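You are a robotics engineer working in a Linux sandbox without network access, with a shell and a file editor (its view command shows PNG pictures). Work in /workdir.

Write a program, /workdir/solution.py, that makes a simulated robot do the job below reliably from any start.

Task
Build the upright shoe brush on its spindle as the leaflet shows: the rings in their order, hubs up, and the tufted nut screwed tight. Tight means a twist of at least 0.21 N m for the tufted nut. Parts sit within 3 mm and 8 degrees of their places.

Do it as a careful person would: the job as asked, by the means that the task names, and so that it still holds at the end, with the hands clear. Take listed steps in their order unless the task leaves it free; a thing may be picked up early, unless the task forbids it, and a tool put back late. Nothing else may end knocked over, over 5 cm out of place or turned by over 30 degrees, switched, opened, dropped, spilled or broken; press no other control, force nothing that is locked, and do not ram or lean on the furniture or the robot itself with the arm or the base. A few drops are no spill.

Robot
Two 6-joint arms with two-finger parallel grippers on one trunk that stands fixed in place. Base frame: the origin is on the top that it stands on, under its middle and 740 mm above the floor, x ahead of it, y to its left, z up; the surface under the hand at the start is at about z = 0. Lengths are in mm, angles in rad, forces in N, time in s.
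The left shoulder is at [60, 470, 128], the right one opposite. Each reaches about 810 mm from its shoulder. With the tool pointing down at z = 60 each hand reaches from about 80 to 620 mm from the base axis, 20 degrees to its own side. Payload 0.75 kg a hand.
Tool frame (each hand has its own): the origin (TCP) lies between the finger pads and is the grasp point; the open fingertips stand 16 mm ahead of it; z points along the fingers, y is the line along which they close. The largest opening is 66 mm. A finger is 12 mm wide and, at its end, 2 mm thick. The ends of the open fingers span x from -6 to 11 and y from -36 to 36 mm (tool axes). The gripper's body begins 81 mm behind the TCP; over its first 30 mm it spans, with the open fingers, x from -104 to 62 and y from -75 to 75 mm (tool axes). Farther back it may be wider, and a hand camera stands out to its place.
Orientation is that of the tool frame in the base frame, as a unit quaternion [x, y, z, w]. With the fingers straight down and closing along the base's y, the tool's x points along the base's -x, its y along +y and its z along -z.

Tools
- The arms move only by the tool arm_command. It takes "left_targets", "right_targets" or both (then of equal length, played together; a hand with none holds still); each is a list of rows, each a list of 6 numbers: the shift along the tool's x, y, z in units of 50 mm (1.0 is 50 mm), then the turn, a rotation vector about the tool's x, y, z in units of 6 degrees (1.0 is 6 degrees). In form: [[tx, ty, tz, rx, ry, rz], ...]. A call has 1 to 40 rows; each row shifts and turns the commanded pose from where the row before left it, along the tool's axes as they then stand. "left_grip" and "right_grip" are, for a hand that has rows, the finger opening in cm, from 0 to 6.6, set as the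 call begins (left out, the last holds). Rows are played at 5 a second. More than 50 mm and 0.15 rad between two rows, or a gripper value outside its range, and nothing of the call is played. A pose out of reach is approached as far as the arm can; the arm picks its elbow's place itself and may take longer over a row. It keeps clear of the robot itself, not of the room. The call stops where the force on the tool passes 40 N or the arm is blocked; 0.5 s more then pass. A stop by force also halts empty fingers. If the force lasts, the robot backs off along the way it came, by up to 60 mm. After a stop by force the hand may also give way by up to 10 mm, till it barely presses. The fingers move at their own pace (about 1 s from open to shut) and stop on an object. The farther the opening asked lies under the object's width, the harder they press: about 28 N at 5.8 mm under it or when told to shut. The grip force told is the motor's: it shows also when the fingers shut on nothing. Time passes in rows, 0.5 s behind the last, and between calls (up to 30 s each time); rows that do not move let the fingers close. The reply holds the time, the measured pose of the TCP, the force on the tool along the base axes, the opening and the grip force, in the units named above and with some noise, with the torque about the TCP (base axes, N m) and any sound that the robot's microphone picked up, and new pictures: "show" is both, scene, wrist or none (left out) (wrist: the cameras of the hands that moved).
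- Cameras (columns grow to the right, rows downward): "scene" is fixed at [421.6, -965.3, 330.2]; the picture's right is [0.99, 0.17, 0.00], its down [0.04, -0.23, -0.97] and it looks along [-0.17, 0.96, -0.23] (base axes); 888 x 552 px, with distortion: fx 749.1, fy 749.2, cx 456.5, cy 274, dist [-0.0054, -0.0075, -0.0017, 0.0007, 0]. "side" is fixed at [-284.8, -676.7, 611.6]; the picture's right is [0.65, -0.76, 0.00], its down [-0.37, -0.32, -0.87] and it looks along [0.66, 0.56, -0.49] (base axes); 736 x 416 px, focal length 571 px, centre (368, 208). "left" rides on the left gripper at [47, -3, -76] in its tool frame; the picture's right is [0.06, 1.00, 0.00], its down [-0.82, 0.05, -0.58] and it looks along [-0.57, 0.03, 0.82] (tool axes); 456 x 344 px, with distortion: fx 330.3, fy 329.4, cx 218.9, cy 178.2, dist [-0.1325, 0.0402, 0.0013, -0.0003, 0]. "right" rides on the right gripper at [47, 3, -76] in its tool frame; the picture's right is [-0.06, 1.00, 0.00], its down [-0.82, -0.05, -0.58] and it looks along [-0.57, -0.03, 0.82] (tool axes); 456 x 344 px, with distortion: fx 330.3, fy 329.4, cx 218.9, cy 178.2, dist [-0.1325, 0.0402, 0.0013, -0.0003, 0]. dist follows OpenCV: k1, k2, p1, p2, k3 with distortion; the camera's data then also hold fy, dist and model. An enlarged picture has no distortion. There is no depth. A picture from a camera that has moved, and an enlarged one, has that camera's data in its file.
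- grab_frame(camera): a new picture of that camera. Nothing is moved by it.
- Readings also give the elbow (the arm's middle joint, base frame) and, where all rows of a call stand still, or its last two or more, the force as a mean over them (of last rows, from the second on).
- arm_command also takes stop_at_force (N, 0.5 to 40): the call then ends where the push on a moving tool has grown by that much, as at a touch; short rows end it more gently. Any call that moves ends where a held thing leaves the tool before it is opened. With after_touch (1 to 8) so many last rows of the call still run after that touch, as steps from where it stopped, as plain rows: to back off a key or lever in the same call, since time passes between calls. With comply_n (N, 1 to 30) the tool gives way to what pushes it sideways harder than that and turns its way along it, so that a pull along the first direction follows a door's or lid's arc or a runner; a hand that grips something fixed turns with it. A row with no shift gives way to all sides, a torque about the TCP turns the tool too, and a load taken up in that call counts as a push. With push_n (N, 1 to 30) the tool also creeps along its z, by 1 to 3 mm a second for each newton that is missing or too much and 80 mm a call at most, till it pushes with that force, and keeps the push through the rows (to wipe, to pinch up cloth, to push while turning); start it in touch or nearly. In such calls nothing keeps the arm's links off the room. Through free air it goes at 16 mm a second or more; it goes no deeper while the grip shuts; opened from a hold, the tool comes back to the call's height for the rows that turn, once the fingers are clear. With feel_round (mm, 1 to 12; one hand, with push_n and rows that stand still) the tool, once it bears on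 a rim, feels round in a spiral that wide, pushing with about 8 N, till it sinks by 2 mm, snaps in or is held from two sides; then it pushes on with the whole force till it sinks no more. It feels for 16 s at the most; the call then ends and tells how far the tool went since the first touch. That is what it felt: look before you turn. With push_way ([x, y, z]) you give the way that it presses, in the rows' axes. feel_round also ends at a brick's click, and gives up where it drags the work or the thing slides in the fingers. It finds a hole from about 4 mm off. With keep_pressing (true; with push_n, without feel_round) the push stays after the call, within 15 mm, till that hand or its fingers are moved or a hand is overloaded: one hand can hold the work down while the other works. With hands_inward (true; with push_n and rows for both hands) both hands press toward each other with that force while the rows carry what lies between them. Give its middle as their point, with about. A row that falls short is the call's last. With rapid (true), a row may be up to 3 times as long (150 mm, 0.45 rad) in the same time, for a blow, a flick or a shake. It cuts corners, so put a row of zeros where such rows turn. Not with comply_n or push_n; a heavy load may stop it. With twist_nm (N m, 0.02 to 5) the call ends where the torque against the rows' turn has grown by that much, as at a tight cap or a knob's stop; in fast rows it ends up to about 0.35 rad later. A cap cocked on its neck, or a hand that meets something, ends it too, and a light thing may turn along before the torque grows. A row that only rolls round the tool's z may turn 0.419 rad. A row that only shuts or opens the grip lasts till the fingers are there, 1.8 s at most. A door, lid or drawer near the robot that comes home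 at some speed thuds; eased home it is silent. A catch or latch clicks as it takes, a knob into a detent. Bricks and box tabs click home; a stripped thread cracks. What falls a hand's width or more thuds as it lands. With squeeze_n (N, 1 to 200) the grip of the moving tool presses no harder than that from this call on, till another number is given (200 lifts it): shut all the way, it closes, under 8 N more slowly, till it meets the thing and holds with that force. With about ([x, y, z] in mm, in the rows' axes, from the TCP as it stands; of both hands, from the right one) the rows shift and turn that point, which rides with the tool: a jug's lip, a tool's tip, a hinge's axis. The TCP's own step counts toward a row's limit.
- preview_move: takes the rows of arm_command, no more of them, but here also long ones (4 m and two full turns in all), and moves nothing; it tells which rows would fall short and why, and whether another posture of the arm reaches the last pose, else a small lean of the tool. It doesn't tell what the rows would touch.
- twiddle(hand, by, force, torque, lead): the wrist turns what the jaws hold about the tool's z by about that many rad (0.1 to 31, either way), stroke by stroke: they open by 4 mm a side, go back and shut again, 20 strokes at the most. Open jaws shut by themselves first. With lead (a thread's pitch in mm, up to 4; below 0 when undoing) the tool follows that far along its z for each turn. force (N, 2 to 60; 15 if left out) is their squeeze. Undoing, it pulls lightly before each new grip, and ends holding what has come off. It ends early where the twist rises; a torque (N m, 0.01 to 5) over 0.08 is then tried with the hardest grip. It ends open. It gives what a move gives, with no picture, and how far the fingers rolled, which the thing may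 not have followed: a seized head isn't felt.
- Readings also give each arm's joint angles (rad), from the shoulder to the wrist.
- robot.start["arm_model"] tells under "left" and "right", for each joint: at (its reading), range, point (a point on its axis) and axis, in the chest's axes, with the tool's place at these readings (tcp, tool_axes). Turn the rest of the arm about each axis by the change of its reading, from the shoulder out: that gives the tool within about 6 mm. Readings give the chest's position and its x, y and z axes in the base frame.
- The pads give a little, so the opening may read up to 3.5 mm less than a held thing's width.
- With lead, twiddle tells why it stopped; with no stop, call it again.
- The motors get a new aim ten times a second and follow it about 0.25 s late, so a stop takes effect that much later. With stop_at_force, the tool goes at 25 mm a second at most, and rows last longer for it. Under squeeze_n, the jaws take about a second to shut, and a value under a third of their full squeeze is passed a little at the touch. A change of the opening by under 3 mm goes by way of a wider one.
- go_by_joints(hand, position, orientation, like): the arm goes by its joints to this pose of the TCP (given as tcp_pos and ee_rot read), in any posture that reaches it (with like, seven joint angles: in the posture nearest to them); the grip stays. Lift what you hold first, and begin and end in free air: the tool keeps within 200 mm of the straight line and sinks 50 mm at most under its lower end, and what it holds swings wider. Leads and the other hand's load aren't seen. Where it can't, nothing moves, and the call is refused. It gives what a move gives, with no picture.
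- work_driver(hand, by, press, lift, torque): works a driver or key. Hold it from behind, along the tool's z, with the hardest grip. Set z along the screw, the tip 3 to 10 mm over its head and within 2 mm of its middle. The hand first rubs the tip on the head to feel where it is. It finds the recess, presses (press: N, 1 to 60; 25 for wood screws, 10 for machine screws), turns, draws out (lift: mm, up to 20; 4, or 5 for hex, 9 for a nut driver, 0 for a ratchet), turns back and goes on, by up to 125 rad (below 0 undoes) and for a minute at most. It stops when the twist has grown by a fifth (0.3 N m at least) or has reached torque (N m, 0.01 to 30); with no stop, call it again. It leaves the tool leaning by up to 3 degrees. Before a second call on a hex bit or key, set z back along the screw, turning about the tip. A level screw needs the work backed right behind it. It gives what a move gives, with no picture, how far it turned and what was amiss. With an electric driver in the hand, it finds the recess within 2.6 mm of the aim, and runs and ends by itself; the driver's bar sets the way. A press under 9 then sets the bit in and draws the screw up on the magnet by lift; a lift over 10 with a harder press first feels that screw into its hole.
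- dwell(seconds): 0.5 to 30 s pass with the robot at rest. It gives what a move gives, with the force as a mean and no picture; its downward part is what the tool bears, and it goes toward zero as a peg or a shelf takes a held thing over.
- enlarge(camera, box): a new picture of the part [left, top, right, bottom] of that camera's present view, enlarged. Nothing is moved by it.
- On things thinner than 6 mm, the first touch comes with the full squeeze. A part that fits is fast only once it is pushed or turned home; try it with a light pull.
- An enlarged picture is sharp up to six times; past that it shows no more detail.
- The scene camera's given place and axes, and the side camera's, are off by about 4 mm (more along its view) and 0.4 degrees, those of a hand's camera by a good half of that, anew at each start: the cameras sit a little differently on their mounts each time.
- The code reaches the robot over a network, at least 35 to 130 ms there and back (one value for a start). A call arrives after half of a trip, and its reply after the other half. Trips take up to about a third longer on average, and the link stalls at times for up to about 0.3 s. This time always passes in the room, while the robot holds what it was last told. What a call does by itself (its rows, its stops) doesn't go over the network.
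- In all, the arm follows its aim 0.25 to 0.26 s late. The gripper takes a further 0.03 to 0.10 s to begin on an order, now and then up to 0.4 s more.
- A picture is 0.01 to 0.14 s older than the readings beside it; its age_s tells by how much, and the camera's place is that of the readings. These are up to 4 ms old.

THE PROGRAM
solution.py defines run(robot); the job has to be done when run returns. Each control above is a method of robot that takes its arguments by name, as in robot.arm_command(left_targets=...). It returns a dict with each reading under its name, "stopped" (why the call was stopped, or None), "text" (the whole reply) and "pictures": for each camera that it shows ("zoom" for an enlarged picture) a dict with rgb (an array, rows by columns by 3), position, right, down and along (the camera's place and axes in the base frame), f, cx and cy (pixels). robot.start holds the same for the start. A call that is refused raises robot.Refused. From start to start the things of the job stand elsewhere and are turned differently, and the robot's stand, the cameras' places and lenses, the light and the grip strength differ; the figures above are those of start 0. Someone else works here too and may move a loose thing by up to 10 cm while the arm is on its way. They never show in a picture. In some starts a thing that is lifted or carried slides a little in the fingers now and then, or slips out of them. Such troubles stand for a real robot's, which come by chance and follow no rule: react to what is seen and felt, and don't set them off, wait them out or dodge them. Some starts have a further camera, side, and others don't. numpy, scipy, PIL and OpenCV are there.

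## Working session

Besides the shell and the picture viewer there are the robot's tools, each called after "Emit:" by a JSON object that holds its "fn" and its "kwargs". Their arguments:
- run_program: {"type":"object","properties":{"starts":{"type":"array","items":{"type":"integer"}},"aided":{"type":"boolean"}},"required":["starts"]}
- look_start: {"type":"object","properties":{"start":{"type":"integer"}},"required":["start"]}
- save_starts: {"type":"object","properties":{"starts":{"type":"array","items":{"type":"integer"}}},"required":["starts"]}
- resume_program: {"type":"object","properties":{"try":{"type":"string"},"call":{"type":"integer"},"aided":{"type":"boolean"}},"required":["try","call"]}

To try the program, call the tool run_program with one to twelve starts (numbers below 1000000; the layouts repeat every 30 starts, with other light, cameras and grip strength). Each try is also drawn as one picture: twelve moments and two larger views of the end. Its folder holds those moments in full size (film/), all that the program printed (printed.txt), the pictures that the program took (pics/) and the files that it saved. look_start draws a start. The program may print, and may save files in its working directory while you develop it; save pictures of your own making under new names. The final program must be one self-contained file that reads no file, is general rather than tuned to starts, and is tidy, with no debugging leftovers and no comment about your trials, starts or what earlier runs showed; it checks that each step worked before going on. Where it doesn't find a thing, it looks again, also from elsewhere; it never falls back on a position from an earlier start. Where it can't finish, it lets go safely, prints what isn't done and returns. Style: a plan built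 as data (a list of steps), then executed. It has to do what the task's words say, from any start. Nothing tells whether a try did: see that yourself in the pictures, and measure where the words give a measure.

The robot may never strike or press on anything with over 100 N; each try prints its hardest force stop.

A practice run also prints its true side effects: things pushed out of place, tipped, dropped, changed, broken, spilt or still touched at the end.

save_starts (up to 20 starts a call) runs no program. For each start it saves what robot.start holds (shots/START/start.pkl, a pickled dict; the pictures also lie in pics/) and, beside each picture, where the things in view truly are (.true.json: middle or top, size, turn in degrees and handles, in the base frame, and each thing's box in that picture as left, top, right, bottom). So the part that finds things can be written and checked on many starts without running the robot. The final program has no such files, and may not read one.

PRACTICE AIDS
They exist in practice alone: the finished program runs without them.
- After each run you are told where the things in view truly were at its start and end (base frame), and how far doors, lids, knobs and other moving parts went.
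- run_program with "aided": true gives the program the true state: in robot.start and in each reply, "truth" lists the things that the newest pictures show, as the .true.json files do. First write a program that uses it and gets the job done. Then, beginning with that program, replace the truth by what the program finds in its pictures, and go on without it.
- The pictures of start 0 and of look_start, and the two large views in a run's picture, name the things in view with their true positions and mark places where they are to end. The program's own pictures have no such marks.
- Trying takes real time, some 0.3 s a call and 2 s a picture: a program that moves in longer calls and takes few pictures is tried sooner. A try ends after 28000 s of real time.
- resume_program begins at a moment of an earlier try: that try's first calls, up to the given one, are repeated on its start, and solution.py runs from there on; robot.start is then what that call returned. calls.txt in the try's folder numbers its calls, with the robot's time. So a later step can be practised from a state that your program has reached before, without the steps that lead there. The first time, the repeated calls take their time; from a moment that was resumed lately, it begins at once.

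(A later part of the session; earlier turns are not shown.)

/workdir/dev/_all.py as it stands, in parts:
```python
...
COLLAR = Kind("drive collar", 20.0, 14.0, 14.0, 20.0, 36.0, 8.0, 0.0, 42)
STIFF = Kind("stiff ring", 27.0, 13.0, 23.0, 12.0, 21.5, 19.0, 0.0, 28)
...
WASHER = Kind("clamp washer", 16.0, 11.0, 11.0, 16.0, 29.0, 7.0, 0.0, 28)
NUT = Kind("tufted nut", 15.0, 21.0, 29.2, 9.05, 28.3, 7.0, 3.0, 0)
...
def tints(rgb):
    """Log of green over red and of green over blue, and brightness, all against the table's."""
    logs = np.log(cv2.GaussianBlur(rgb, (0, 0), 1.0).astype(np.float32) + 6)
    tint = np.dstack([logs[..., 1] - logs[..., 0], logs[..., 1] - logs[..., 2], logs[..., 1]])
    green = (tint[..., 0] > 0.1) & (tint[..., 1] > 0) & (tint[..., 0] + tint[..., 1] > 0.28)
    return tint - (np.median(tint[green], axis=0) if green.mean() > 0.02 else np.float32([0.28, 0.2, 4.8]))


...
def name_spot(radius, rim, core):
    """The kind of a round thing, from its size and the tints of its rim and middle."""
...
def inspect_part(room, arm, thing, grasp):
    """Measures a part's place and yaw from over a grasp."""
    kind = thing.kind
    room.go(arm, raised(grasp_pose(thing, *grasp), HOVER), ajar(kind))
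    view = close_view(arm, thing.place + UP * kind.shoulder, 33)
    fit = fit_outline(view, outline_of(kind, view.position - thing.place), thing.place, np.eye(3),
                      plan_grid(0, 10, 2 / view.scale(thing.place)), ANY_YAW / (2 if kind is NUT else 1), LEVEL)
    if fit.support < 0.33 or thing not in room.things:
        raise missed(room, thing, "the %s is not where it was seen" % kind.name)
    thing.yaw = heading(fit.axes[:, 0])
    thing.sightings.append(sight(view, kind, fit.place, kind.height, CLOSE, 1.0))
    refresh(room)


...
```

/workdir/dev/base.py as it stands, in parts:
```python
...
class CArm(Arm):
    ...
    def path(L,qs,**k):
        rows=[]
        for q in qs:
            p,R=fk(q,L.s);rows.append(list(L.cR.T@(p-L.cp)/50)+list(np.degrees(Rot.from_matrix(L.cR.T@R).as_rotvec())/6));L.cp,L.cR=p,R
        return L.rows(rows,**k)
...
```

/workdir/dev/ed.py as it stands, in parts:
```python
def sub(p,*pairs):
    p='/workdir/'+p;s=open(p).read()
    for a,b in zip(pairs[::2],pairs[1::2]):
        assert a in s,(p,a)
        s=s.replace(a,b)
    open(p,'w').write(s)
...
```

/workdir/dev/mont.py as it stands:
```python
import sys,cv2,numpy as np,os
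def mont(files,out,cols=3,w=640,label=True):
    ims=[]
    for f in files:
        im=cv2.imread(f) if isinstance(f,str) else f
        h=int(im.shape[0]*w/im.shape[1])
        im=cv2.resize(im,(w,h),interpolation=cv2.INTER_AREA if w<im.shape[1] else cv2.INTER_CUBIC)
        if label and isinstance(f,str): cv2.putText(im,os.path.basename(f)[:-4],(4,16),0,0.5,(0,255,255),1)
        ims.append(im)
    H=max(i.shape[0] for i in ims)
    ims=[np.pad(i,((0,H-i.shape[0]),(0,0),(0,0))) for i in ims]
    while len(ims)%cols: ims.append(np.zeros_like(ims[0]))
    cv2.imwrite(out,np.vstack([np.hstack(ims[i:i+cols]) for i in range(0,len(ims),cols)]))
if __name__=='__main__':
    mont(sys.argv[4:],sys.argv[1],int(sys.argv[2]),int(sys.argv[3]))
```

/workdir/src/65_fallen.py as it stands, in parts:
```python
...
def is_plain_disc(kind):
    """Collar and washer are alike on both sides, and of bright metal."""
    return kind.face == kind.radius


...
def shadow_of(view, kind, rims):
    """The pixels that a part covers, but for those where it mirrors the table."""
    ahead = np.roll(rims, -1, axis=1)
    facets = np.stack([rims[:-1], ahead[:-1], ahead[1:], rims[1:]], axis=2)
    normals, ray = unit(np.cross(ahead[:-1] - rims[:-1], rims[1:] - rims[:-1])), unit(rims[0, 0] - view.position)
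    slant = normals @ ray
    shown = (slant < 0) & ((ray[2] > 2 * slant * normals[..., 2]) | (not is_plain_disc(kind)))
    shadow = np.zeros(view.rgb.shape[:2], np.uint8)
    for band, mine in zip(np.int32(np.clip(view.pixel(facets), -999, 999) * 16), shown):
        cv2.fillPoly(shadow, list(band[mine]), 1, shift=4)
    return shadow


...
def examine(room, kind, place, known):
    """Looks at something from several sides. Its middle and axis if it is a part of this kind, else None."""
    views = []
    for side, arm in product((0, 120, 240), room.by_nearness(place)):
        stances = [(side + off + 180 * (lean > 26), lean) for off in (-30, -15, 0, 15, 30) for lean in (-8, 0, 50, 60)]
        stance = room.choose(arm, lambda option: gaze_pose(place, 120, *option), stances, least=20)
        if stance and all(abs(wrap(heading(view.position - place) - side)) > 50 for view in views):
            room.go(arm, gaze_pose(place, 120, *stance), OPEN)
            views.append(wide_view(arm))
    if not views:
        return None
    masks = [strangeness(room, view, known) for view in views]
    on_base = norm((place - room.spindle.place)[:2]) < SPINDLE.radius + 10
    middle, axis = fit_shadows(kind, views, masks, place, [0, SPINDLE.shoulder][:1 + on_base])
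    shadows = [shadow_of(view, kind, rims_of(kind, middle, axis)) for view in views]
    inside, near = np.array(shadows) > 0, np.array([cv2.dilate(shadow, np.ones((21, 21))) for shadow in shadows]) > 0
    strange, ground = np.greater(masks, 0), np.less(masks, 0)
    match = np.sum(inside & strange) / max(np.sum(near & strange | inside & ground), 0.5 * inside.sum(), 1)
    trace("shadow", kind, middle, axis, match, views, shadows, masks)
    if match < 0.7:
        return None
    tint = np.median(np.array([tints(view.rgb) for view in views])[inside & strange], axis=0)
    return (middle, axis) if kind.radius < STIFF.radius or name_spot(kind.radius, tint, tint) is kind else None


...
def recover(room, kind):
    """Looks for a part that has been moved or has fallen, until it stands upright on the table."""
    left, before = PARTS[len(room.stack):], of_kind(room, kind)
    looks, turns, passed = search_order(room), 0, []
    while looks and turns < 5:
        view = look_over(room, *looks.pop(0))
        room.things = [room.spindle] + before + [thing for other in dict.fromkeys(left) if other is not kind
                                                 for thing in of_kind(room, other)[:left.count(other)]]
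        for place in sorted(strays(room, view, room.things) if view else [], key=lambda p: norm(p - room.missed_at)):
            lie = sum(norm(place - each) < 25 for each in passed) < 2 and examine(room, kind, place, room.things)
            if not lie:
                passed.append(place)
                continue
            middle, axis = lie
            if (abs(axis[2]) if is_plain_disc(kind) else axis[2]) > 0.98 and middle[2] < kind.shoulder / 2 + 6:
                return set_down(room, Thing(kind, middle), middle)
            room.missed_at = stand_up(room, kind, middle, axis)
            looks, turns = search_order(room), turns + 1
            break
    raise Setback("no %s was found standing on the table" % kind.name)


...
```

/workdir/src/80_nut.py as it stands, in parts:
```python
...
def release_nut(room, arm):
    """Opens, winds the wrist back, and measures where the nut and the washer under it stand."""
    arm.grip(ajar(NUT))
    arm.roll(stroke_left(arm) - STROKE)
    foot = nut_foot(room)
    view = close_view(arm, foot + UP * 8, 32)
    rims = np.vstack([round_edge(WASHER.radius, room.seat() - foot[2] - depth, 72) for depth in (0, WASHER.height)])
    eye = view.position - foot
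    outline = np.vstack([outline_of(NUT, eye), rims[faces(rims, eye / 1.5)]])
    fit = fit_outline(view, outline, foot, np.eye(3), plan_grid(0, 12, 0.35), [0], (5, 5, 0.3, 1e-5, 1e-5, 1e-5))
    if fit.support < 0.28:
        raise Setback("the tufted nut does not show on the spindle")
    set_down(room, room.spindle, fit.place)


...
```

```bash
cd /workdir; cat dev/trace.py dev/x_drop.py dev/t_sh.py dev/build.sh dev/nutsum.py dev/dropsum.py; ls runs/028_start22
```

```text
# ======== development tracing (not part of the final program)
import pickle, os, time, sys, traceback
np.set_printoptions(precision=1, suppress=True, linewidth=220)
_T = dict(t=0, calls=0, truth=None, f=None, depth=0, pic=0, room=None)
def _fmt(x):
    if isinstance(x, (float, np.floating)): return '%.2f' % x
    if isinstance(x, Thing): return '<%s %s>' % (x.kind.name, x.place[:2])
    if isinstance(x, Kind): return x.name
    if isinstance(x, Arm): return x.side
    if isinstance(x, np.ndarray): return '' if x.size > 8 else np.array2string(x, precision=2 if np.abs(x).max() < 1 else 1)
    if isinstance(x, list) and x and isinstance(x[0], Thing): return ''
    if isinstance(x, (tuple, list)): return '(' + ' '.join(map(_fmt, x)) + ')'
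    if isinstance(x, (Room, View)): return ''
    return str(x)
def trace(*a):
    if a[0] == 'shadow':
        views, shadows, masks = a[-3:]; a = a[:-3]; tiles = []
        for v, s, m in zip(views, shadows, masks):
            im = v.rgb[:, :, ::-1].copy(); cv2.drawContours(im, cv2.findContours(s, 0, 1)[0], -1, (0, 255, 255))
            mm = np.dstack([np.uint8(m * 100 + 128)] * 3)
            tiles.append(np.hstack([cv2.getRectSubPix(x, (150, 150), tuple(map(float, v.pixel(a[2])))) for x in (im, mm)]))
        _T['pic'] += 1; cv2.imwrite('f%03d_shadow_%d.jpg' % (_T['pic'], _T['calls']), np.hstack(tiles + [tiles[0] * 0] * (3 - len(tiles)))); a += ('f%03d' % _T['pic'],)
        pickle.dump((a[1].name, a[2], a[3], [dict(rgb=v.rgb, f=v.f, centre=v.centre, position=v.position, axes=v.axes, tool=v.tool) for v in views], np.int8(masks), _T['truth']), open('sh%03d.pkl' % _T['pic'], 'wb'))
    print('%6.1f #%d %s%s' % (_T['t'], _T['calls'], '  ' * _T['depth'], ' '.join(map(_fmt, a))), file=_T['f'], flush=True)
class _Spy:
    def __init__(s, r): s.r, s.start, s.Refused = r, r.start, r.Refused
    def __getattr__(s, name):
        def call(**k):
            try: r = getattr(s.r, name)(**k)
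            except s.Refused as e:
                trace('!REFUSED', name, str(e)[:150]); raise
            _T['calls'] += 1
            if 'time_s' in r:
                _T['t'] = r['time_s']; _T['r'] = r
                ex = [l for l in r['text'].split('\n') if l and not l.startswith(('left_', 'right_', 'chest', 'time_s', 'left joints', 'right joints'))]
                if ex: trace('!TXT', ' | '.join(ex)[:300])
                if r.get('truth') and len(r['truth']) == 11:
                    new = [(tuple(int(x) for x in t['centre']), int(t['yaw']), int(t['tilt'])) for t in r['truth']]
                    old = _T['truth']; _T['truth'] = new
                    if old: _T['moved'] = ' '.join('%d:%s' % (i, str(n).replace(' ', '')) for i, (n, o) in enumerate(zip(new, old)) if n != o)
                    if old and _T['moved']: trace('    truth', _T['moved'])
            return r
        return call
def _wrap(name):
    fn = globals()[name]
    def w(*a, **k):
        trace('>' + name, *a, *k.values()); _T['depth'] += 1
        try: return fn(*a, **k)
        except Setback as e:
            if not hasattr(e, 'told'): e.told = 1; trace('!SETBACK', e)
            raise
        finally: _T['depth'] -= 1
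    globals()[name] = w
for _n in TRACED if 'TRACED' in globals() else 'look_over inspect_part pick put_down move_part view_from_aside view_from_above slide_spindle take_nut let_go recover examine stand_up'.split(): _wrap(_n)
_fit = fit_outline
def fit_outline(view, outline, place, axes, shifts, yaws, slack):
    fit = _fit(view, outline, place, axes, shifts, yaws, slack)
    fr = sys._getframe(1)
    while fr.f_code.co_name.startswith('<'): fr = fr.f_back
    who = fr.f_code.co_name
    if who not in ('sharpen_spot', 'find_eye'):
        if not hasattr(view, 'img'):
            _T['pic'] += 1; view.img, view.name = view.rgb[:, :, ::-1].copy(), 'f%03d_%s_%d.jpg' % (_T['pic'], who, _T['calls'])
        for p in edge_pixels(view, outline, fit.place, fit.axes)[0]:
            if np.abs(p).max() < 2000: cv2.circle(view.img, (int(p[0] * 16), int(p[1] * 16)), 12, (0, 255, 255), -1, cv2.LINE_AA, 4)
        cv2.imwrite(view.name, view.img)
        trace('fit', who, view.name[:4], 'sup', fit.support, 'd', fit.place - place, 'turn', np.degrees(turn_vector(fit.axes @ axes.T)), 'at', fit.place)
        _FITS.append(dict(who=who, call=_T['calls'], side=view.arm.side, errors=view.arm.errors.copy(), eye=view.arm.eye, outline=outline, place=place, axes=axes, fit=tuple(fit), truth=_T['truth'], kind=view.arm.load and view.arm.load.kind.name))
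    return fit
_FITS = []
def _wraparm(name):
    fn = getattr(Arm, name)
    def w(self, *a, **k):
        r = fn(self, *a, **k)
        if name in ('step', 'glide'): trace(name, self.point(PINCH), 'miss', r, 'F', np.array(_T['r'][self.side + '_wrist_force']), 'w', self.opening)
        else: trace(name, *a, 'w', self.opening, 'N', _T['r'][self.side + '_grip_force'], 'tw', self.twist, self.point(PINCH))
        return r
    setattr(Arm, name, w)
for _n in ('step', 'glide', 'grip', 'roll'): _wraparm(_n)
_carry = carry_out
def carry_out(room, step):
    trace('=====', step.name, len(room.things)); _T['room'] = room
    _snapshot(room, step)
    return _carry(room, step)
def _snapshot(room, step):
    class P(pickle.Pickler):
        def persistent_id(s, o):
            if isinstance(o, _Spy): return ('robot',)
            if isinstance(o, Kind): return ('kind', o.name)
            if isinstance(o, type) and o in (Room, Arm, Thing, Sighting): return ('cls', o.__name__)
    with open('state_%d.pkl' % _T['calls'], 'wb') as f: P(f).dump((room, [s is step for s in PLAN].index(True)))
_run = run
def run(robot):
    _T['f'] = open('trace.txt', 'w'); t0 = time.time()
    pickle.dump({k: v for k, v in robot.start.items() if k != 'pictures'}, open('start.pkl', 'wb'))
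    try: _run(_Spy(robot))
    except Exception: trace('!CRASH', traceback.format_exc()); print('CRASH', traceback.format_exc()[-300:])
    pickle.dump(_FITS, open('fits.pkl', 'wb'))
    trace('END real', time.time() - t0, 'cpu', time.process_time(), str(_T['truth']))

# experiment: upset each kind of part, then recover it
def _upset(room, kind, tilt, height):
    if room.unsure or not of_kind(room, kind): return
    thing = of_kind(room, kind)[0]
    for arm in room.by_nearness(thing.place):
        lean = 42 if tilt else kind.lean
        if kind is NUT and tilt: lean = 45
        grasp = choose_grasp(room, arm, thing, lean)
        if grasp:
            inspect_part(room, arm, thing, grasp); grasp = choose_grasp(room, arm, thing, lean)
        if not grasp: continue
        pick(room, arm, thing, grasp)
        for spot in free_spots(room, kind, thing.place, [(arm, lean)]):
            pf = partial(pinch_pose, spot + UP * height, lean=lean - tilt)
            yaw = room.choose(arm, pf, ANY_HEADING, (0, 40), least=10)
            if yaw is None: continue
            room.park(room.other(arm)); room.travel(arm, arm.need(*raised(pf(yaw), 40))); arm.glide(*pf(yaw))
            arm.load = None; arm.grip(OPEN); arm.glide(*raised(pf(yaw), 40)); room.missed_at = spot
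            trace('UPSET', kind, tilt, height, str(_T['truth']))
            return
        raise Setback('no upset')
def _back(room, kind):
    try:
        while len(of_kind(room, kind)) < PARTS.count(kind): recover(room, kind)
    except Setback as e: print(e); let_go(room)
def _mk(room):
    trace('edges', room.edges, room.walls)
    rng = np.random.default_rng(int(abs(room.spindle.place[0])))
    for kind in (COLLAR, STIFF, FIBRE, SOFT, WASHER, NUT):
        tilt, height = [(0, 235), (90, 34), (135, 75), (90, 34), (135, 75)][rng.integers(5)]
        PLAN.extend([Step('upset', partial(_upset, kind=kind, tilt=tilt, height=height), 2), Step('back ' + kind.name, partial(_back, kind=kind), 1)])
PLAN[1:] = [Step('mk', _mk, 1)]
_so = search_order
def search_order(room): return _so(room)[:7]
from off import *
import time
ims=[]
for f in sys.argv[1:]:
    name,mid,ax,vs,masks,T=pickle.load(open(f,'rb'));kind=[k for k in K if k.name==name][0];views=[]
    for d in vs: v=View.__new__(View);v.__dict__.update(d);views.append(v)
    masks=list(np.float32(masks));t=min([t for t,k in zip(T,K) if k is kind],key=lambda t:norm(t[0]-mid))
    if norm(t[0]-mid)>30: continue
    t0=time.time();m,a=fit_shadows(kind,views,masks,mid+[2,-2,0],[0])
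    sh=[shadow_of(v,kind,rims_of(kind,m,a)) for v in views]
    inside,near=np.array(sh)>0,np.array([cv2.dilate(s,np.ones((21,21))) for s in sh])>0;st,g=np.greater(masks,0),np.less(masks,0)
    print(f[-17:],name,t,m,'tilt %.0f head %.0f'%(np.degrees(np.arccos(a[2])),heading(a)),'match %.2f'%(np.sum(inside&st)/np.sum(near&st|inside&g)),round(time.time()-t0,1))
    tiles=[]
    for v,s,mk in zip(views,sh,masks):
        im=v.rgb[:,:,::-1].copy();cv2.drawContours(im,cv2.findContours(s,0,1)[0],-1,(0,255,255))
        tiles+=[cv2.getRectSubPix(x,(120,120),tuple(map(float,v.pixel(m)))) for x in(im,np.dstack([np.uint8(mk*100+128)]*3))]
    ims.append(np.hstack(tiles+[tiles[0]*0]*(6-len(tiles))))
ims+=[ims[0]*0]*(len(ims)%2);cv2.imwrite('/workdir/view/a.png',np.vstack([np.hstack(ims[i:i+2]) for i in range(0,len(ims),2)]))
#!/bin/sh
# dev/build.sh [extra files]: concatenates src/*.py (+ extras) into solution.py
cd /workdir && cat src/*.py "$@" > solution.py && python -c "import ast;ast.parse(open('solution.py').read())" && wc -l solution.py
import re,sys
for d in sys.argv[1:]:
    print('##',d)
    L=open(d+'/trace.txt').read().split('\n')
    T={};out=[];on=0
    for l in L:
        if 'truth' in l:
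            for i,v in re.findall(r'(\d+):(\(\S+)',l): T[int(i)]=eval(v)
        if '===== start the tufted' in l: on=1
        if not on: continue
        if 'SETBACK' in l: out.append('\n!'+l.split('SETBACK')[1]+'\n')
        if '>take_nut' in l: out.append('|')
        m=re.search(r' twist (\S+) (\S+) (\S+) (\S+)$',l)
        if m and 'took' not in l:
            t=float(m.group(2));S=T.get(0,((0,0,0),0,0))
            if t>0.05 and 9 in T: out.append('%d:%.2f(z%d n%d w%d s%d %s)'%(float(m.group(1)),t,T[9][0][2],(T[9][1]-S[1])%360,(T[8][1]-S[1]+30)%60-30,S[1],m.group(4)[:4]))
            elif t>0.05: out.append('%d:%.2f(%s)'%(float(m.group(1)),t,m.group(4)[:4]))
            else: out.append('.')
    print(' '.join(out).replace('. ','.'))
import re,sys
for d in sys.argv[1:]:
    print('##',d);last=''
    for l in open(d+'/trace.txt').read().split('\n'):
        l=re.sub(r'\s+',' ',l)
        if ' truth ' in l: last=l.split('truth')[1]
        elif re.search(r'UPSET|shadow|SETBACK|CRASH|!TXT|!REF',l): print(l.split('[((')[0][:120],last[:60])
calls.txt
f001_inspect_part_32.jpg
f002_shadow_41.jpg
f003_inspect_part_43.jpg
f004_inspect_part_45.jpg
f005_look_at_load_53.jpg
f006_shadow_65.jpg
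f007_shadow_89.jpg
f008_inspect_part_91.jpg
f009_inspect_part_93.jpg
f010_look_at_load_101.jpg
f011_shadow_113.jpg
f012_inspect_part_116.jpg
f013_inspect_part_118.jpg
f014_look_at_load_126.jpg
f015_shadow_138.jpg
f016_inspect_part_141.jpg
f017_inspect_part_143.jpg
f018_look_at_load_151.jpg
f019_shadow_163.jpg
f020_shadow_171.jpg
f021_shadow_183.jpg
f022_inspect_part_187.jpg
f023_inspect_part_189.jpg
f024_look_at_load_197.jpg
f025_shadow_209.jpg
film
film.png
fits.pkl
pics
printed.txt
sh002.pkl
sh006.pkl
sh007.pkl
sh011.pkl
sh015.pkl
sh019.pkl
sh020.pkl
sh021.pkl
sh025.pkl
solution.py
start.pkl
state_0.pkl
state_105.pkl
state_113.pkl
state_130.pkl
state_138.pkl
state_155.pkl
state_185.pkl
state_201.pkl
state_29.pkl
state_33.pkl
state_41.pkl
state_57.pkl
state_89.pkl
trace.txt
```

```bash
cd /workdir; python dev/mont.py view/a.png 1 1350 runs/028_start22/f019* runs/028_start23/f022* runs/028_start24/f021* runs/028_start28/f020* runs/028_start26/f021*
```

```text
(no output)
```

View /workdir/view/a.png

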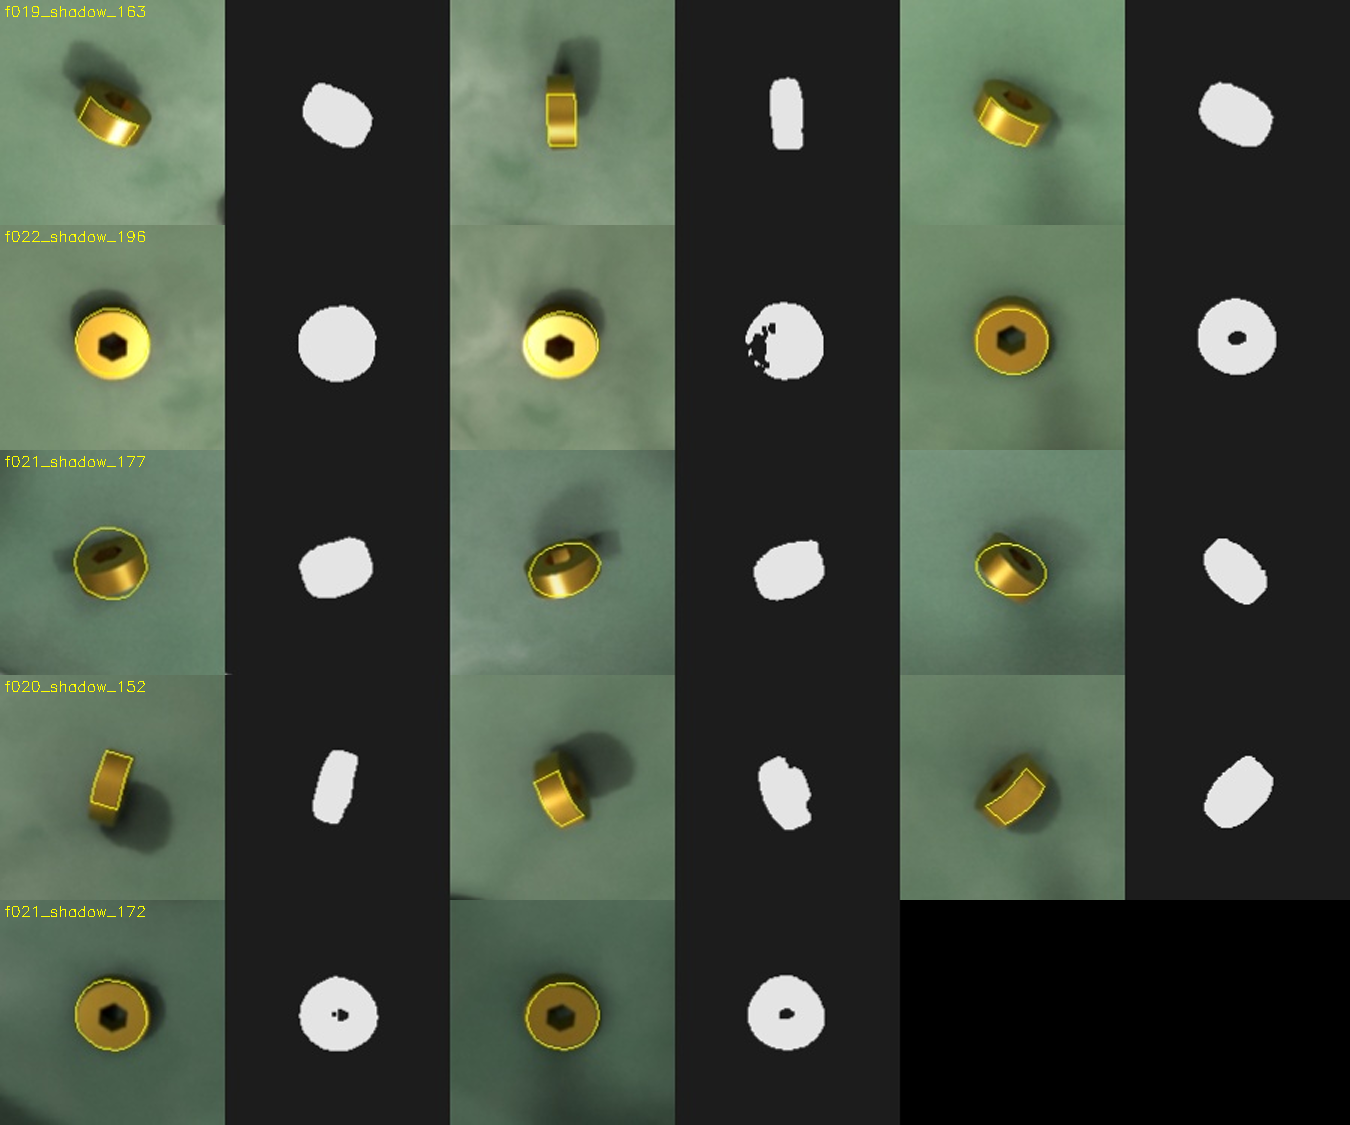

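```bash
cd /workdir; cat dev/ed.py dev/off.py; python - <<'E'
import sys; sys.path.insert(0,'dev')
from ed import *
sub('src/65_fallen.py','| (not is_plain_disc(kind)))','| (kind is not COLLAR))',
 '"""Collar and washer are alike on both sides, and of bright metal."""','"""Collar and washer are alike on both sides."""',
 '"""The pixels that a part covers, but for those where it mirrors the table."""','"""The pixels that a part covers, but for those where the collar\'s steel mirrors the table."""')
E
dev/build.sh dev/trace.py; cd dev; python t_sh.py ../runs/028_start22/sh019.pkl ../runs/028_start23/sh022.pkl ../runs/028_start23/sh023.pkl ../runs/028_start24/sh021.pkl ../runs/028_start24/sh022.pkl ../runs/028_start28/sh020.pkl ../runs/028_start26/sh021.pkl ../runs/028_start20/sh022.pkl
```

```text
def sub(p,*pairs):
    p='/workdir/'+p;s=open(p).read()
    for a,b in zip(pairs[::2],pairs[1::2]):
        assert a in s,(p,a)
        s=s.replace(a,b)
    open(p,'w').write(s)
def between(p,a,b,new):
    p='/workdir/'+p;s=open(p).read();i=s.index(a);j=s.index(b,i) if b else len(s);open(p,'w').write(s[:i]+new+s[j:])
# offline helpers: loads src as one module namespace
import glob,pickle,json,os,sys
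_src=''.join(open(f).read() for f in sorted(glob.glob('/workdir/src/*.py')))
open('/workdir/dev/_all.py','w').write(_src)
sys.path.insert(0,'/workdir/dev')
from _all import *
import _all as S
from mont import mont
np.set_printoptions(precision=2,suppress=True,linewidth=200)
class Fake:
    class Refused(Exception):pass
    def __init__(s,n=0): s.start=pickle.load(open(f'/workdir/shots/{n if n<40 else n%30}/start.pkl','rb'))
def truth(n): return json.load(open(f'/workdir/shots/{n%30}/pics/000_scene.true.json'))['things']
def pic(f):
    p=json.load(open(f[:-4]+'.json'));p={k:(np.array(v) if isinstance(v,list) else v) for k,v in p.items()}
    p['rgb']=cv2.imread(f)[:,:,::-1].copy();return p
def load(run):
    "room + views of a run folder"
    rb=Fake(0);rb.start=pickle.load(open(f'{run}/start.pkl','rb'))
    rb.start['pictures']={s:pic(f'{run}/pics/000_{s}.png') for s in('left','right')}
    room=Room(rb);room.robot=rb
    return room
def wides(run,room):
    out=[]
    for f in sorted(glob.glob(f'{run}/pics/*_left.png')+glob.glob(f'{run}/pics/*_right.png'),key=lambda f:int(os.path.basename(f).split('_')[0])):
        if '000_' in f:continue
        v=View(room.arms['right' in os.path.basename(f)],pic(f));v.file=f;out.append(v)
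    return out
K=[SPINDLE,COLLAR,STIFF,FIBRE,STIFF,SOFT,FIBRE,SOFT,WASHER,NUT]
from scipy.optimize import least_squares
def truecal(room,S_,C):
    "calibrate with known xy for each sighting"
    for arm in room.arms:
        own=[i for i,s in enumerate(S_) if s.arm is arm];ss=[S_[i] for i in own];w=1/np.hypot([s.doubt for s in ss],.3);h=1/np.array([s.height_doubt for s in ss])
        def f(e):
            arm.errors=e*USUAL_ERRORS;L=locate(ss,[arm]);return np.r_[((L[:,:2]-C[own])*w[:,None]).ravel(),L[:,2]*h,e*.7]
        f(least_squares(f,arm.errors/USUAL_ERRORS,loss='soft_l1').x)
def draw(view,outline,place,axes,img=None,k=1,col=(0,255,255)):
    if img is None: img=cv2.resize(view.rgb[:,:,::-1],None,fx=k,fy=k,interpolation=cv2.INTER_CUBIC)
    for p in (edge_pixels(view,outline,place,axes)[0]+.5)*k-.5: cv2.circle(img,(int(round(p[0]*16)),int(round(p[1]*16))),12,col,-1,cv2.LINE_AA,4)
    return img
def zooms(run,room):
    LOG,PICS=pickle.load(open(run+'/log.pkl','rb'));out=[]
    for f,(side,name,place,z) in zip(sorted(glob.glob(run+'/pics/*zoom.png'),key=lambda f:int(os.path.basename(f).split('_')[0])),PICS):
        v=View(room.arms[side=='right'],pic(f));v.file,v.name,v.guess,v.z=f,name,place,z;out.append(v)
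    return out
def cal(run):
    room=load(run)
    if not os.path.exists(run+'/err.pkl'):
        S_=[s for v in wides(run,room)[:12] for s in spot_things(v)]
        calibrate(room.arms,[[s for s in S_ if s.kind is k] for k in set(K)],[60,50,40,30,20,12,8,4,2,1,0]);pickle.dump([a.errors for a in room.arms],open(run+'/err.pkl','wb'))
    for a,e in zip(room.arms,pickle.load(open(run+'/err.pkl','rb'))):a.errors,a.eye=e
    return room
def fitviews(run,who):
    "records of fits.pkl with their views"
    room=load(run)
    files=dict(zip([int(l.split()[0]) for l in open(run+'/calls.txt') if 'enlarge' in l],sorted(glob.glob(run+'/pics/*zoom.png'),key=lambda f:int(os.path.basename(f).split('_')[0]))))
    for r in pickle.load(open(run+'/fits.pkl','rb')):
        if r['who'] in who:
            arm=room.arms[r['side']=='right'];arm.errors,arm.eye=r['errors'],r['eye']
            yield r,View(arm,pic(files[r['call']]))
1798 solution.py
start22/sh019.pkl clamp washer ((224, 200, 15), 97, 90) [228.58 202.29  15.75] tilt 92 head -176 match 0.84 1.6
start23/sh022.pkl clamp washer ((158, 160, 6), 180, 0) [160.4  158.91   7.94] tilt 171 head -167 match 0.77 1.6
start23/sh023.pkl clamp washer ((158, 160, 6), 180, 0) [159.99 158.98   8.25] tilt 11 head -98 match 0.71 1.6
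start24/sh021.pkl clamp washer ((51, -132, 15), -105, 90) [  50.86 -131.81   15.72] tilt 89 head -15 match 0.85 1.6
start24/sh022.pkl clamp washer ((51, -132, 15), -105, 90) [  51.   -132.01   15.91] tilt 86 head -16 match 0.82 1.6
start28/sh020.pkl clamp washer ((349, 364, 15), 165, 90) [349.84 360.21  15.62] tilt 90 head 75 match 0.79 1.5
start26/sh021.pkl clamp washer ((480, 111, 6), -123, 180) [476.03 108.95   7.55] tilt 172 head 121 match 0.84 1.1
start20/sh022.pkl clamp washer ((266, 115, 6), 6, 180) [275.67 111.73   8.5 ] tilt 168 head -14 match 0.84 1.5
```

```bash
cd /workdir; python - <<'E'
import sys; sys.path.insert(0,'dev')
from ed import *
sub('src/65_fallen.py','''    if match < 0.7:
        return None
    tint = np.median(np.array([tints(view.rgb) for view in views])[inside & strange], axis=0)
    return (middle, axis) if kind.radius < STIFF.radius or name_spot(kind.radius, tint, tint) is kind else None
''','''    if match < 0.62:
        return None
    tint = np.median(np.array([tints(view.rgb) for view in views])[inside & strange], axis=0)
    named = name_spot(kind.radius, tint, tint)
    return (middle, axis) if named is kind or (kind in (COLLAR, NUT) and named is not WASHER) else None
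''',
"> 0.98 and middle[2] < kind.shoulder / 2 + 6:","> 0.9 and middle[2] < kind.shoulder / 2 + 4.5:")
sub('src/80_nut.py','fit.support < 0.28','fit.support < 0.33')
E
dev/build.sh dev/trace.py; python dev/lint.py
```

```text
1799 solution.py
```

Emit:
{"fn": "run_program", "kwargs": {"starts": [29,30,31,32,36,37,39,19], "aided": true}}

```text
start 29: the program ran to its end; ended at 540 s after 428 calls; force stops 0; side effects: none; picture: runs/029_start29/film.png
truly, at the start (base frame, mm): brush spindle middle [275.0, 5.0, 100.0], turned -90.0 degrees; drive collar middle [97.0, 8.0, 7.0], turned 145.0 degrees; stiff brush ring middle [274.0, -332.0, 12.0], turned 149.0 degrees; fibre brush ring middle [206.0, -117.0, 12.0], turned -174.0 degrees; stiff brush ring middle [318.0, 250.0, 12.0], turned 109.0 degrees; soft brush ring middle [408.0, 64.0, 12.0], turned 94.0 degrees; fibre brush ring middle [181.0, -203.0, 12.0], turned 80.0 degrees; soft brush ring middle [210.0, 143.0, 12.0], turned -106.0 degrees; clamp washer middle [289.0, 160.0, 6.0], turned 84.0 degrees; tufted nut middle [164.0, -52.0, 16.0], turned 77.0 degrees; leaflet middle [483.0, -237.0, 133.0], turned -99.0 degrees
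truly, at the end (base frame, mm): brush spindle middle [275.0, 5.0, 100.0], turned -90.0 degrees; drive collar middle [275.0, 5.0, 33.0], turned 150.0 degrees; stiff brush ring middle [275.0, 5.0, 97.0], turned 35.0 degrees; fibre brush ring middle [275.0, 5.0, 74.0], turned 28.0 degrees; stiff brush ring middle [274.0, 5.0, 51.0], turned -150.0 degrees; soft brush ring middle [275.0, 5.0, 120.0], turned 89.0 degrees; fibre brush ring middle [275.0, 5.0, 143.0], turned -31.0 degrees; soft brush ring middle [275.0, 5.0, 166.0], turned -32.0 degrees; clamp washer middle [275.0, 5.0, 183.0], turned 148.0 degrees; tufted nut middle [275.0, 5.0, 204.0], turned -170.0 degrees; leaflet middle [483.0, -237.0, 133.0], turned -99.0 degrees
the tufted nut took a twist of 0.32 N m after 6.1 turns

start 30: the program ran to its end; ended at 659 s after 529 calls; force stops 0; side effects: none; picture: runs/029_start30/film.png
truly, at the start (base frame, mm): brush spindle middle [419.0, 84.0, 100.0], turned 6.0 degrees; drive collar middle [194.0, -206.0, 7.0], turned -75.0 degrees; stiff brush ring middle [311.0, -259.0, 12.0], turned 21.0 degrees; fibre brush ring middle [146.0, -31.0, 12.0], turned 122.0 degrees; stiff brush ring middle [536.0, 186.0, 12.0], turned -95.0 degrees; soft brush ring middle [245.0, -62.0, 12.0], turned -144.0 degrees; fibre brush ring middle [180.0, -331.0, 12.0], turned 50.0 degrees; soft brush ring middle [250.0, 197.0, 12.0], turned -151.0 degrees; clamp washer middle [285.0, -134.0, 6.0], turned -171.0 degrees; tufted nut middle [322.0, -83.0, 16.0], turned 88.0 degrees; leaflet middle [535.0, -310.0, 133.0], turned -98.0 degrees
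truly, at the end (base frame, mm): brush spindle middle [386.0, 109.0, 100.0], turned 1.0 degrees; drive collar middle [387.0, 109.0, 33.0], turned 121.0 degrees; stiff brush ring middle [386.0, 109.0, 51.0], turned -119.0 degrees; fibre brush ring middle [386.0, 109.0, 143.0], turned -179.0 degrees; stiff brush ring middle [387.0, 109.0, 97.0], turned -118.0 degrees; soft brush ring middle [386.0, 109.0, 166.0], turned -120.0 degrees; fibre brush ring middle [387.0, 109.0, 74.0], turned -118.0 degrees; soft brush ring middle [386.0, 109.0, 120.0], turned 0.0 degrees; clamp washer middle [386.0, 109.0, 183.0], turned -179.0 degrees; tufted nut middle [386.0, 109.0, 204.0], turned 107.0 degrees; leaflet middle [535.0, -310.0, 133.0], turned -98.0 degrees
put on the drive collar: the drive collar caught on the spindle's tip
the tufted nut took a twist of 0.32 N m after 6.1 turns

start 31: the program ran to its end; ended at 423 s after 319 calls; force stops 0; side effects: none; picture: runs/029_start31/film.png
truly, at the start (base frame, mm): brush spindle middle [264.0, 87.0, 100.0], turned -87.0 degrees; drive collar middle [120.0, -140.0, 7.0], turned -120.0 degrees; stiff brush ring middle [198.0, -181.0, 12.0], turned 8.0 degrees; fibre brush ring middle [92.0, -14.0, 12.0], turned 94.0 degrees; stiff brush ring middle [126.0, 98.0, 12.0], turned -60.0 degrees; soft brush ring middle [-80.0, -93.0, 12.0], turned 89.0 degrees; fibre brush ring middle [126.0, -267.0, 12.0], turned -165.0 degrees; soft brush ring middle [182.0, 360.0, 12.0], turned 36.0 degrees; clamp washer middle [84.0, 224.0, 6.0], turned -151.0 degrees; tufted nut middle [176.0, -354.0, 16.0], turned -75.0 degrees; leaflet middle [391.0, -249.0, 133.0], turned -100.0 degrees
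truly, at the end (base frame, mm): brush spindle middle [264.0, 87.0, 100.0], turned -87.0 degrees; drive collar middle [264.0, 87.0, 33.0], turned -146.0 degrees; stiff brush ring middle [264.0, 87.0, 52.0], turned 33.0 degrees; fibre brush ring middle [264.0, 87.0, 144.0], turned 153.0 degrees; stiff brush ring middle [264.0, 87.0, 98.0], turned -28.0 degrees; soft brush ring middle [-80.0, -93.0, 12.0], turned 89.0 degrees; fibre brush ring middle [263.0, 87.0, 75.0], turned 153.0 degrees; soft brush ring middle [263.0, 87.0, 121.0], turned -88.0 degrees; clamp washer middle [84.0, 224.0, 6.0], turned -151.0 degrees; tufted nut middle [176.0, -354.0, 16.0], turned -75.0 degrees; leaflet middle [391.0, -249.0, 133.0], turned -100.0 degrees
put on the soft ring: the left arm has no free way
put on the soft ring: the left arm has no free way
put on the soft ring: the left arm has no free way
put on the soft ring: the left arm has no free way
put on the soft ring: the left arm has no free way
put on the soft ring: the left arm has no free way
put on the soft ring: the left arm has no free way
put on the soft ring: the left arm has no free way
not done: put on the soft ring; put on the clamp washer; start the tufted nut; screw the tufted nut tight

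start 32: the program ran to its end; ended at 544 s after 420 calls; force stops 0; side effects: none; picture: runs/029_start32/film.png
truly, at the start (base frame, mm): brush spindle middle [241.0, -3.0, 100.0], turned -144.0 degrees; drive collar middle [217.0, -337.0, 7.0], turned -12.0 degrees; stiff brush ring middle [6.0, -128.0, 12.0], turned 34.0 degrees; fibre brush ring middle [403.0, 68.0, 12.0], turned -119.0 degrees; stiff brush ring middle [251.0, 174.0, 12.0], turned 101.0 degrees; soft brush ring middle [108.0, -112.0, 12.0], turned 14.0 degrees; fibre brush ring middle [296.0, -214.0, 12.0], turned -157.0 degrees; soft brush ring middle [150.0, 328.0, 12.0], turned -144.0 degrees; clamp washer middle [332.0, 248.0, 6.0], turned -155.0 degrees; tufted nut middle [413.0, 209.0, 16.0], turned -101.0 degrees; leaflet middle [492.0, -249.0, 133.0], turned -101.0 degrees
truly, at the end (base frame, mm): brush spindle middle [245.0, -12.0, 100.0], turned -155.0 degrees; drive collar middle [246.0, -12.0, 33.0], turned 145.0 degrees; stiff brush ring middle [245.0, -12.0, 97.0], turned -35.0 degrees; fibre brush ring middle [245.0, -12.0, 143.0], turned -156.0 degrees; stiff brush ring middle [246.0, -12.0, 51.0], turned -156.0 degrees; soft brush ring middle [245.0, -12.0, 120.0], turned -37.0 degrees; fibre brush ring middle [245.0, -12.0, 74.0], turned -40.0 degrees; soft brush ring middle [245.0, -12.0, 166.0], turned 24.0 degrees; clamp washer middle [245.0, -12.0, 183.0], turned 24.0 degrees; tufted nut middle [245.0, -12.0, 204.0], turned 126.0 degrees; leaflet middle [492.0, -249.0, 133.0], turned -101.0 degrees
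the tufted nut took a twist of 0.34 N m after 6.1 turns

start 36: the program ran to its end; ended at 606 s after 471 calls; force stops 0; side effects: none; picture: runs/029_start36/film.png
truly, at the start (base frame, mm): brush spindle middle [364.0, 2.0, 100.0], turned -86.0 degrees; drive collar middle [260.0, -171.0, 7.0], turned -35.0 degrees; stiff brush ring middle [334.0, -114.0, 12.0], turned -178.0 degrees; fibre brush ring middle [357.0, 199.0, 12.0], turned 167.0 degrees; stiff brush ring middle [580.0, 193.0, 12.0], turned -127.0 degrees; soft brush ring middle [514.0, 34.0, 12.0], turned 105.0 degrees; fibre brush ring middle [334.0, -262.0, 12.0], turned 0.0 degrees; soft brush ring middle [404.0, 369.0, 12.0], turned -142.0 degrees; clamp washer middle [264.0, 127.0, 6.0], turned -55.0 degrees; tufted nut middle [232.0, -2.0, 16.0], turned 166.0 degrees; leaflet middle [581.0, -259.0, 133.0], turned -101.0 degrees
truly, at the end (base frame, mm): brush spindle middle [322.0, 50.0, 100.0], turned -96.0 degrees; drive collar middle [321.0, 50.0, 33.0], turned -156.0 degrees; stiff brush ring middle [322.0, 50.0, 51.0], turned -155.0 degrees; fibre brush ring middle [321.0, 50.0, 74.0], turned -96.0 degrees; stiff brush ring middle [321.0, 50.0, 97.0], turned -157.0 degrees; soft brush ring middle [321.0, 50.0, 166.0], turned 81.0 degrees; fibre brush ring middle [321.0, 50.0, 143.0], turned 20.0 degrees; soft brush ring middle [322.0, 50.0, 120.0], turned -96.0 degrees; clamp washer middle [322.0, 50.0, 183.0], turned -97.0 degrees; tufted nut middle [322.0, 50.0, 204.0], turned -1.0 degrees; leaflet middle [581.0, -259.0, 133.0], turned -101.0 degrees
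put on the fibre ring: the fibre ring does not show in its place
the tufted nut took a twist of 0.31 N m after 6.1 turns

start 37: the program ran to its end; ended at 576 s after 477 calls; force stops 0; side effects: none; picture: runs/029_start37/film.png
truly, at the start (base frame, mm): brush spindle middle [499.0, 84.0, 100.0], turned -42.0 degrees; drive collar middle [228.0, 21.0, 7.0], turned -63.0 degrees; stiff brush ring middle [318.0, -113.0, 12.0], turned -30.0 degrees; fibre brush ring middle [132.0, 246.0, 12.0], turned -51.0 degrees; stiff brush ring middle [517.0, 262.0, 12.0], turned 94.0 degrees; soft brush ring middle [410.0, -71.0, 12.0], turned -106.0 degrees; fibre brush ring middle [302.0, -323.0, 12.0], turned -112.0 degrees; soft brush ring middle [344.0, 78.0, 12.0], turned 109.0 degrees; clamp washer middle [373.0, 311.0, 6.0], turned 132.0 degrees; tufted nut middle [365.0, 223.0, 16.0], turned 80.0 degrees; leaflet middle [585.0, -279.0, 133.0], turned -98.0 degrees
truly, at the end (base frame, mm): brush spindle middle [441.0, 140.0, 100.0], turned -46.0 degrees; drive collar middle [441.0, 140.0, 33.0], turned -46.0 degrees; stiff brush ring middle [441.0, 140.0, 97.0], turned 14.0 degrees; fibre brush ring middle [441.0, 141.0, 143.0], turned -169.0 degrees; stiff brush ring middle [441.0, 140.0, 51.0], turned 73.0 degrees; soft brush ring middle [441.0, 140.0, 166.0], turned -108.0 degrees; fibre brush ring middle [441.0, 140.0, 74.0], turned -46.0 degrees; soft brush ring middle [441.0, 141.0, 120.0], turned 12.0 degrees; clamp washer middle [441.0, 140.0, 183.0], turned -108.0 degrees; tufted nut middle [441.0, 140.0, 204.0], turned 79.0 degrees; leaflet middle [585.0, -279.0, 133.0], turned -98.0 degrees
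the tufted nut took a twist of 0.32 N m after 6.1 turns

start 39: the program ran to its end; ended at 529 s after 413 calls; force stops 0; side effects: none; picture: runs/029_start39/film.png
truly, at the start (base frame, mm): brush spindle middle [259.0, -33.0, 100.0], turned 0.0 degrees; drive collar middle [89.0, -29.0, 7.0], turned -91.0 degrees; stiff brush ring middle [417.0, 86.0, 12.0], turned -77.0 degrees; fibre brush ring middle [275.0, 369.0, 12.0], turned -105.0 degrees; stiff brush ring middle [456.0, 197.0, 12.0], turned -131.0 degrees; soft brush ring middle [144.0, 79.0, 12.0], turned -111.0 degrees; fibre brush ring middle [214.0, -297.0, 12.0], turned 90.0 degrees; soft brush ring middle [110.0, 210.0, 12.0], turned 41.0 degrees; clamp washer middle [361.0, 183.0, 6.0], turned 111.0 degrees; tufted nut middle [85.0, -155.0, 16.0], turned -35.0 degrees; leaflet middle [475.0, -224.0, 133.0], turned -97.0 degrees
truly, at the end (base frame, mm): brush spindle middle [265.0, -44.0, 100.0], turned -13.0 degrees; drive collar middle [265.0, -44.0, 33.0], turned 107.0 degrees; stiff brush ring middle [265.0, -44.0, 51.0], turned -72.0 degrees; fibre brush ring middle [265.0, -44.0, 143.0], turned -13.0 degrees; stiff brush ring middle [265.0, -44.0, 97.0], turned 108.0 degrees; soft brush ring middle [265.0, -44.0, 166.0], turned 106.0 degrees; fibre brush ring middle [265.0, -44.0, 74.0], turned -134.0 degrees; soft brush ring middle [265.0, -44.0, 120.0], turned 167.0 degrees; clamp washer middle [265.0, -44.0, 183.0], turned -73.0 degrees; tufted nut middle [265.0, -44.0, 204.0], turned -33.0 degrees; leaflet middle [475.0, -224.0, 133.0], turned -97.0 degrees
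the tufted nut took a twist of 0.30 N m after 6.1 turns

start 19: the program ran to its end; ended at 603 s after 496 calls; force stops 0; side effects: none; picture: runs/029_start19/film.png
truly, at the start (base frame, mm): brush spindle middle [390.0, 9.0, 100.0], turned -164.0 degrees; drive collar middle [274.0, 62.0, 7.0], turned -84.0 degrees; stiff brush ring middle [179.0, -374.0, 12.0], turned -33.0 degrees; fibre brush ring middle [429.0, 236.0, 12.0], turned 77.0 degrees; stiff brush ring middle [284.0, 188.0, 12.0], turned -70.0 degrees; soft brush ring middle [180.0, -42.0, 12.0], turned -58.0 degrees; fibre brush ring middle [107.0, -212.0, 12.0], turned -95.0 degrees; soft brush ring middle [105.0, 248.0, 12.0], turned 136.0 degrees; clamp washer middle [90.0, 3.0, 6.0], turned 141.0 degrees; tufted nut middle [212.0, 68.0, 16.0], turned -151.0 degrees; leaflet middle [472.0, -306.0, 133.0], turned -95.0 degrees
truly, at the end (base frame, mm): brush spindle middle [356.0, 64.0, 100.0], turned -166.0 degrees; drive collar middle [356.0, 64.0, 33.0], turned -107.0 degrees; stiff brush ring middle [356.0, 63.0, 97.0], turned -47.0 degrees; fibre brush ring middle [356.0, 63.0, 74.0], turned -167.0 degrees; stiff brush ring middle [356.0, 63.0, 51.0], turned -165.0 degrees; soft brush ring middle [356.0, 64.0, 120.0], turned -107.0 degrees; fibre brush ring middle [356.0, 63.0, 143.0], turned -47.0 degrees; soft brush ring middle [356.0, 64.0, 166.0], turned 12.0 degrees; clamp washer middle [356.0, 64.0, 183.0], turned -109.0 degrees; tufted nut middle [356.0, 64.0, 204.0], turned -161.0 degrees; leaflet middle [472.0, -306.0, 133.0], turned -95.0 degrees
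put on the fibre ring: the fibre ring is not where it was seen
the tufted nut took a twist of 0.35 N m after 6.1 turns
```

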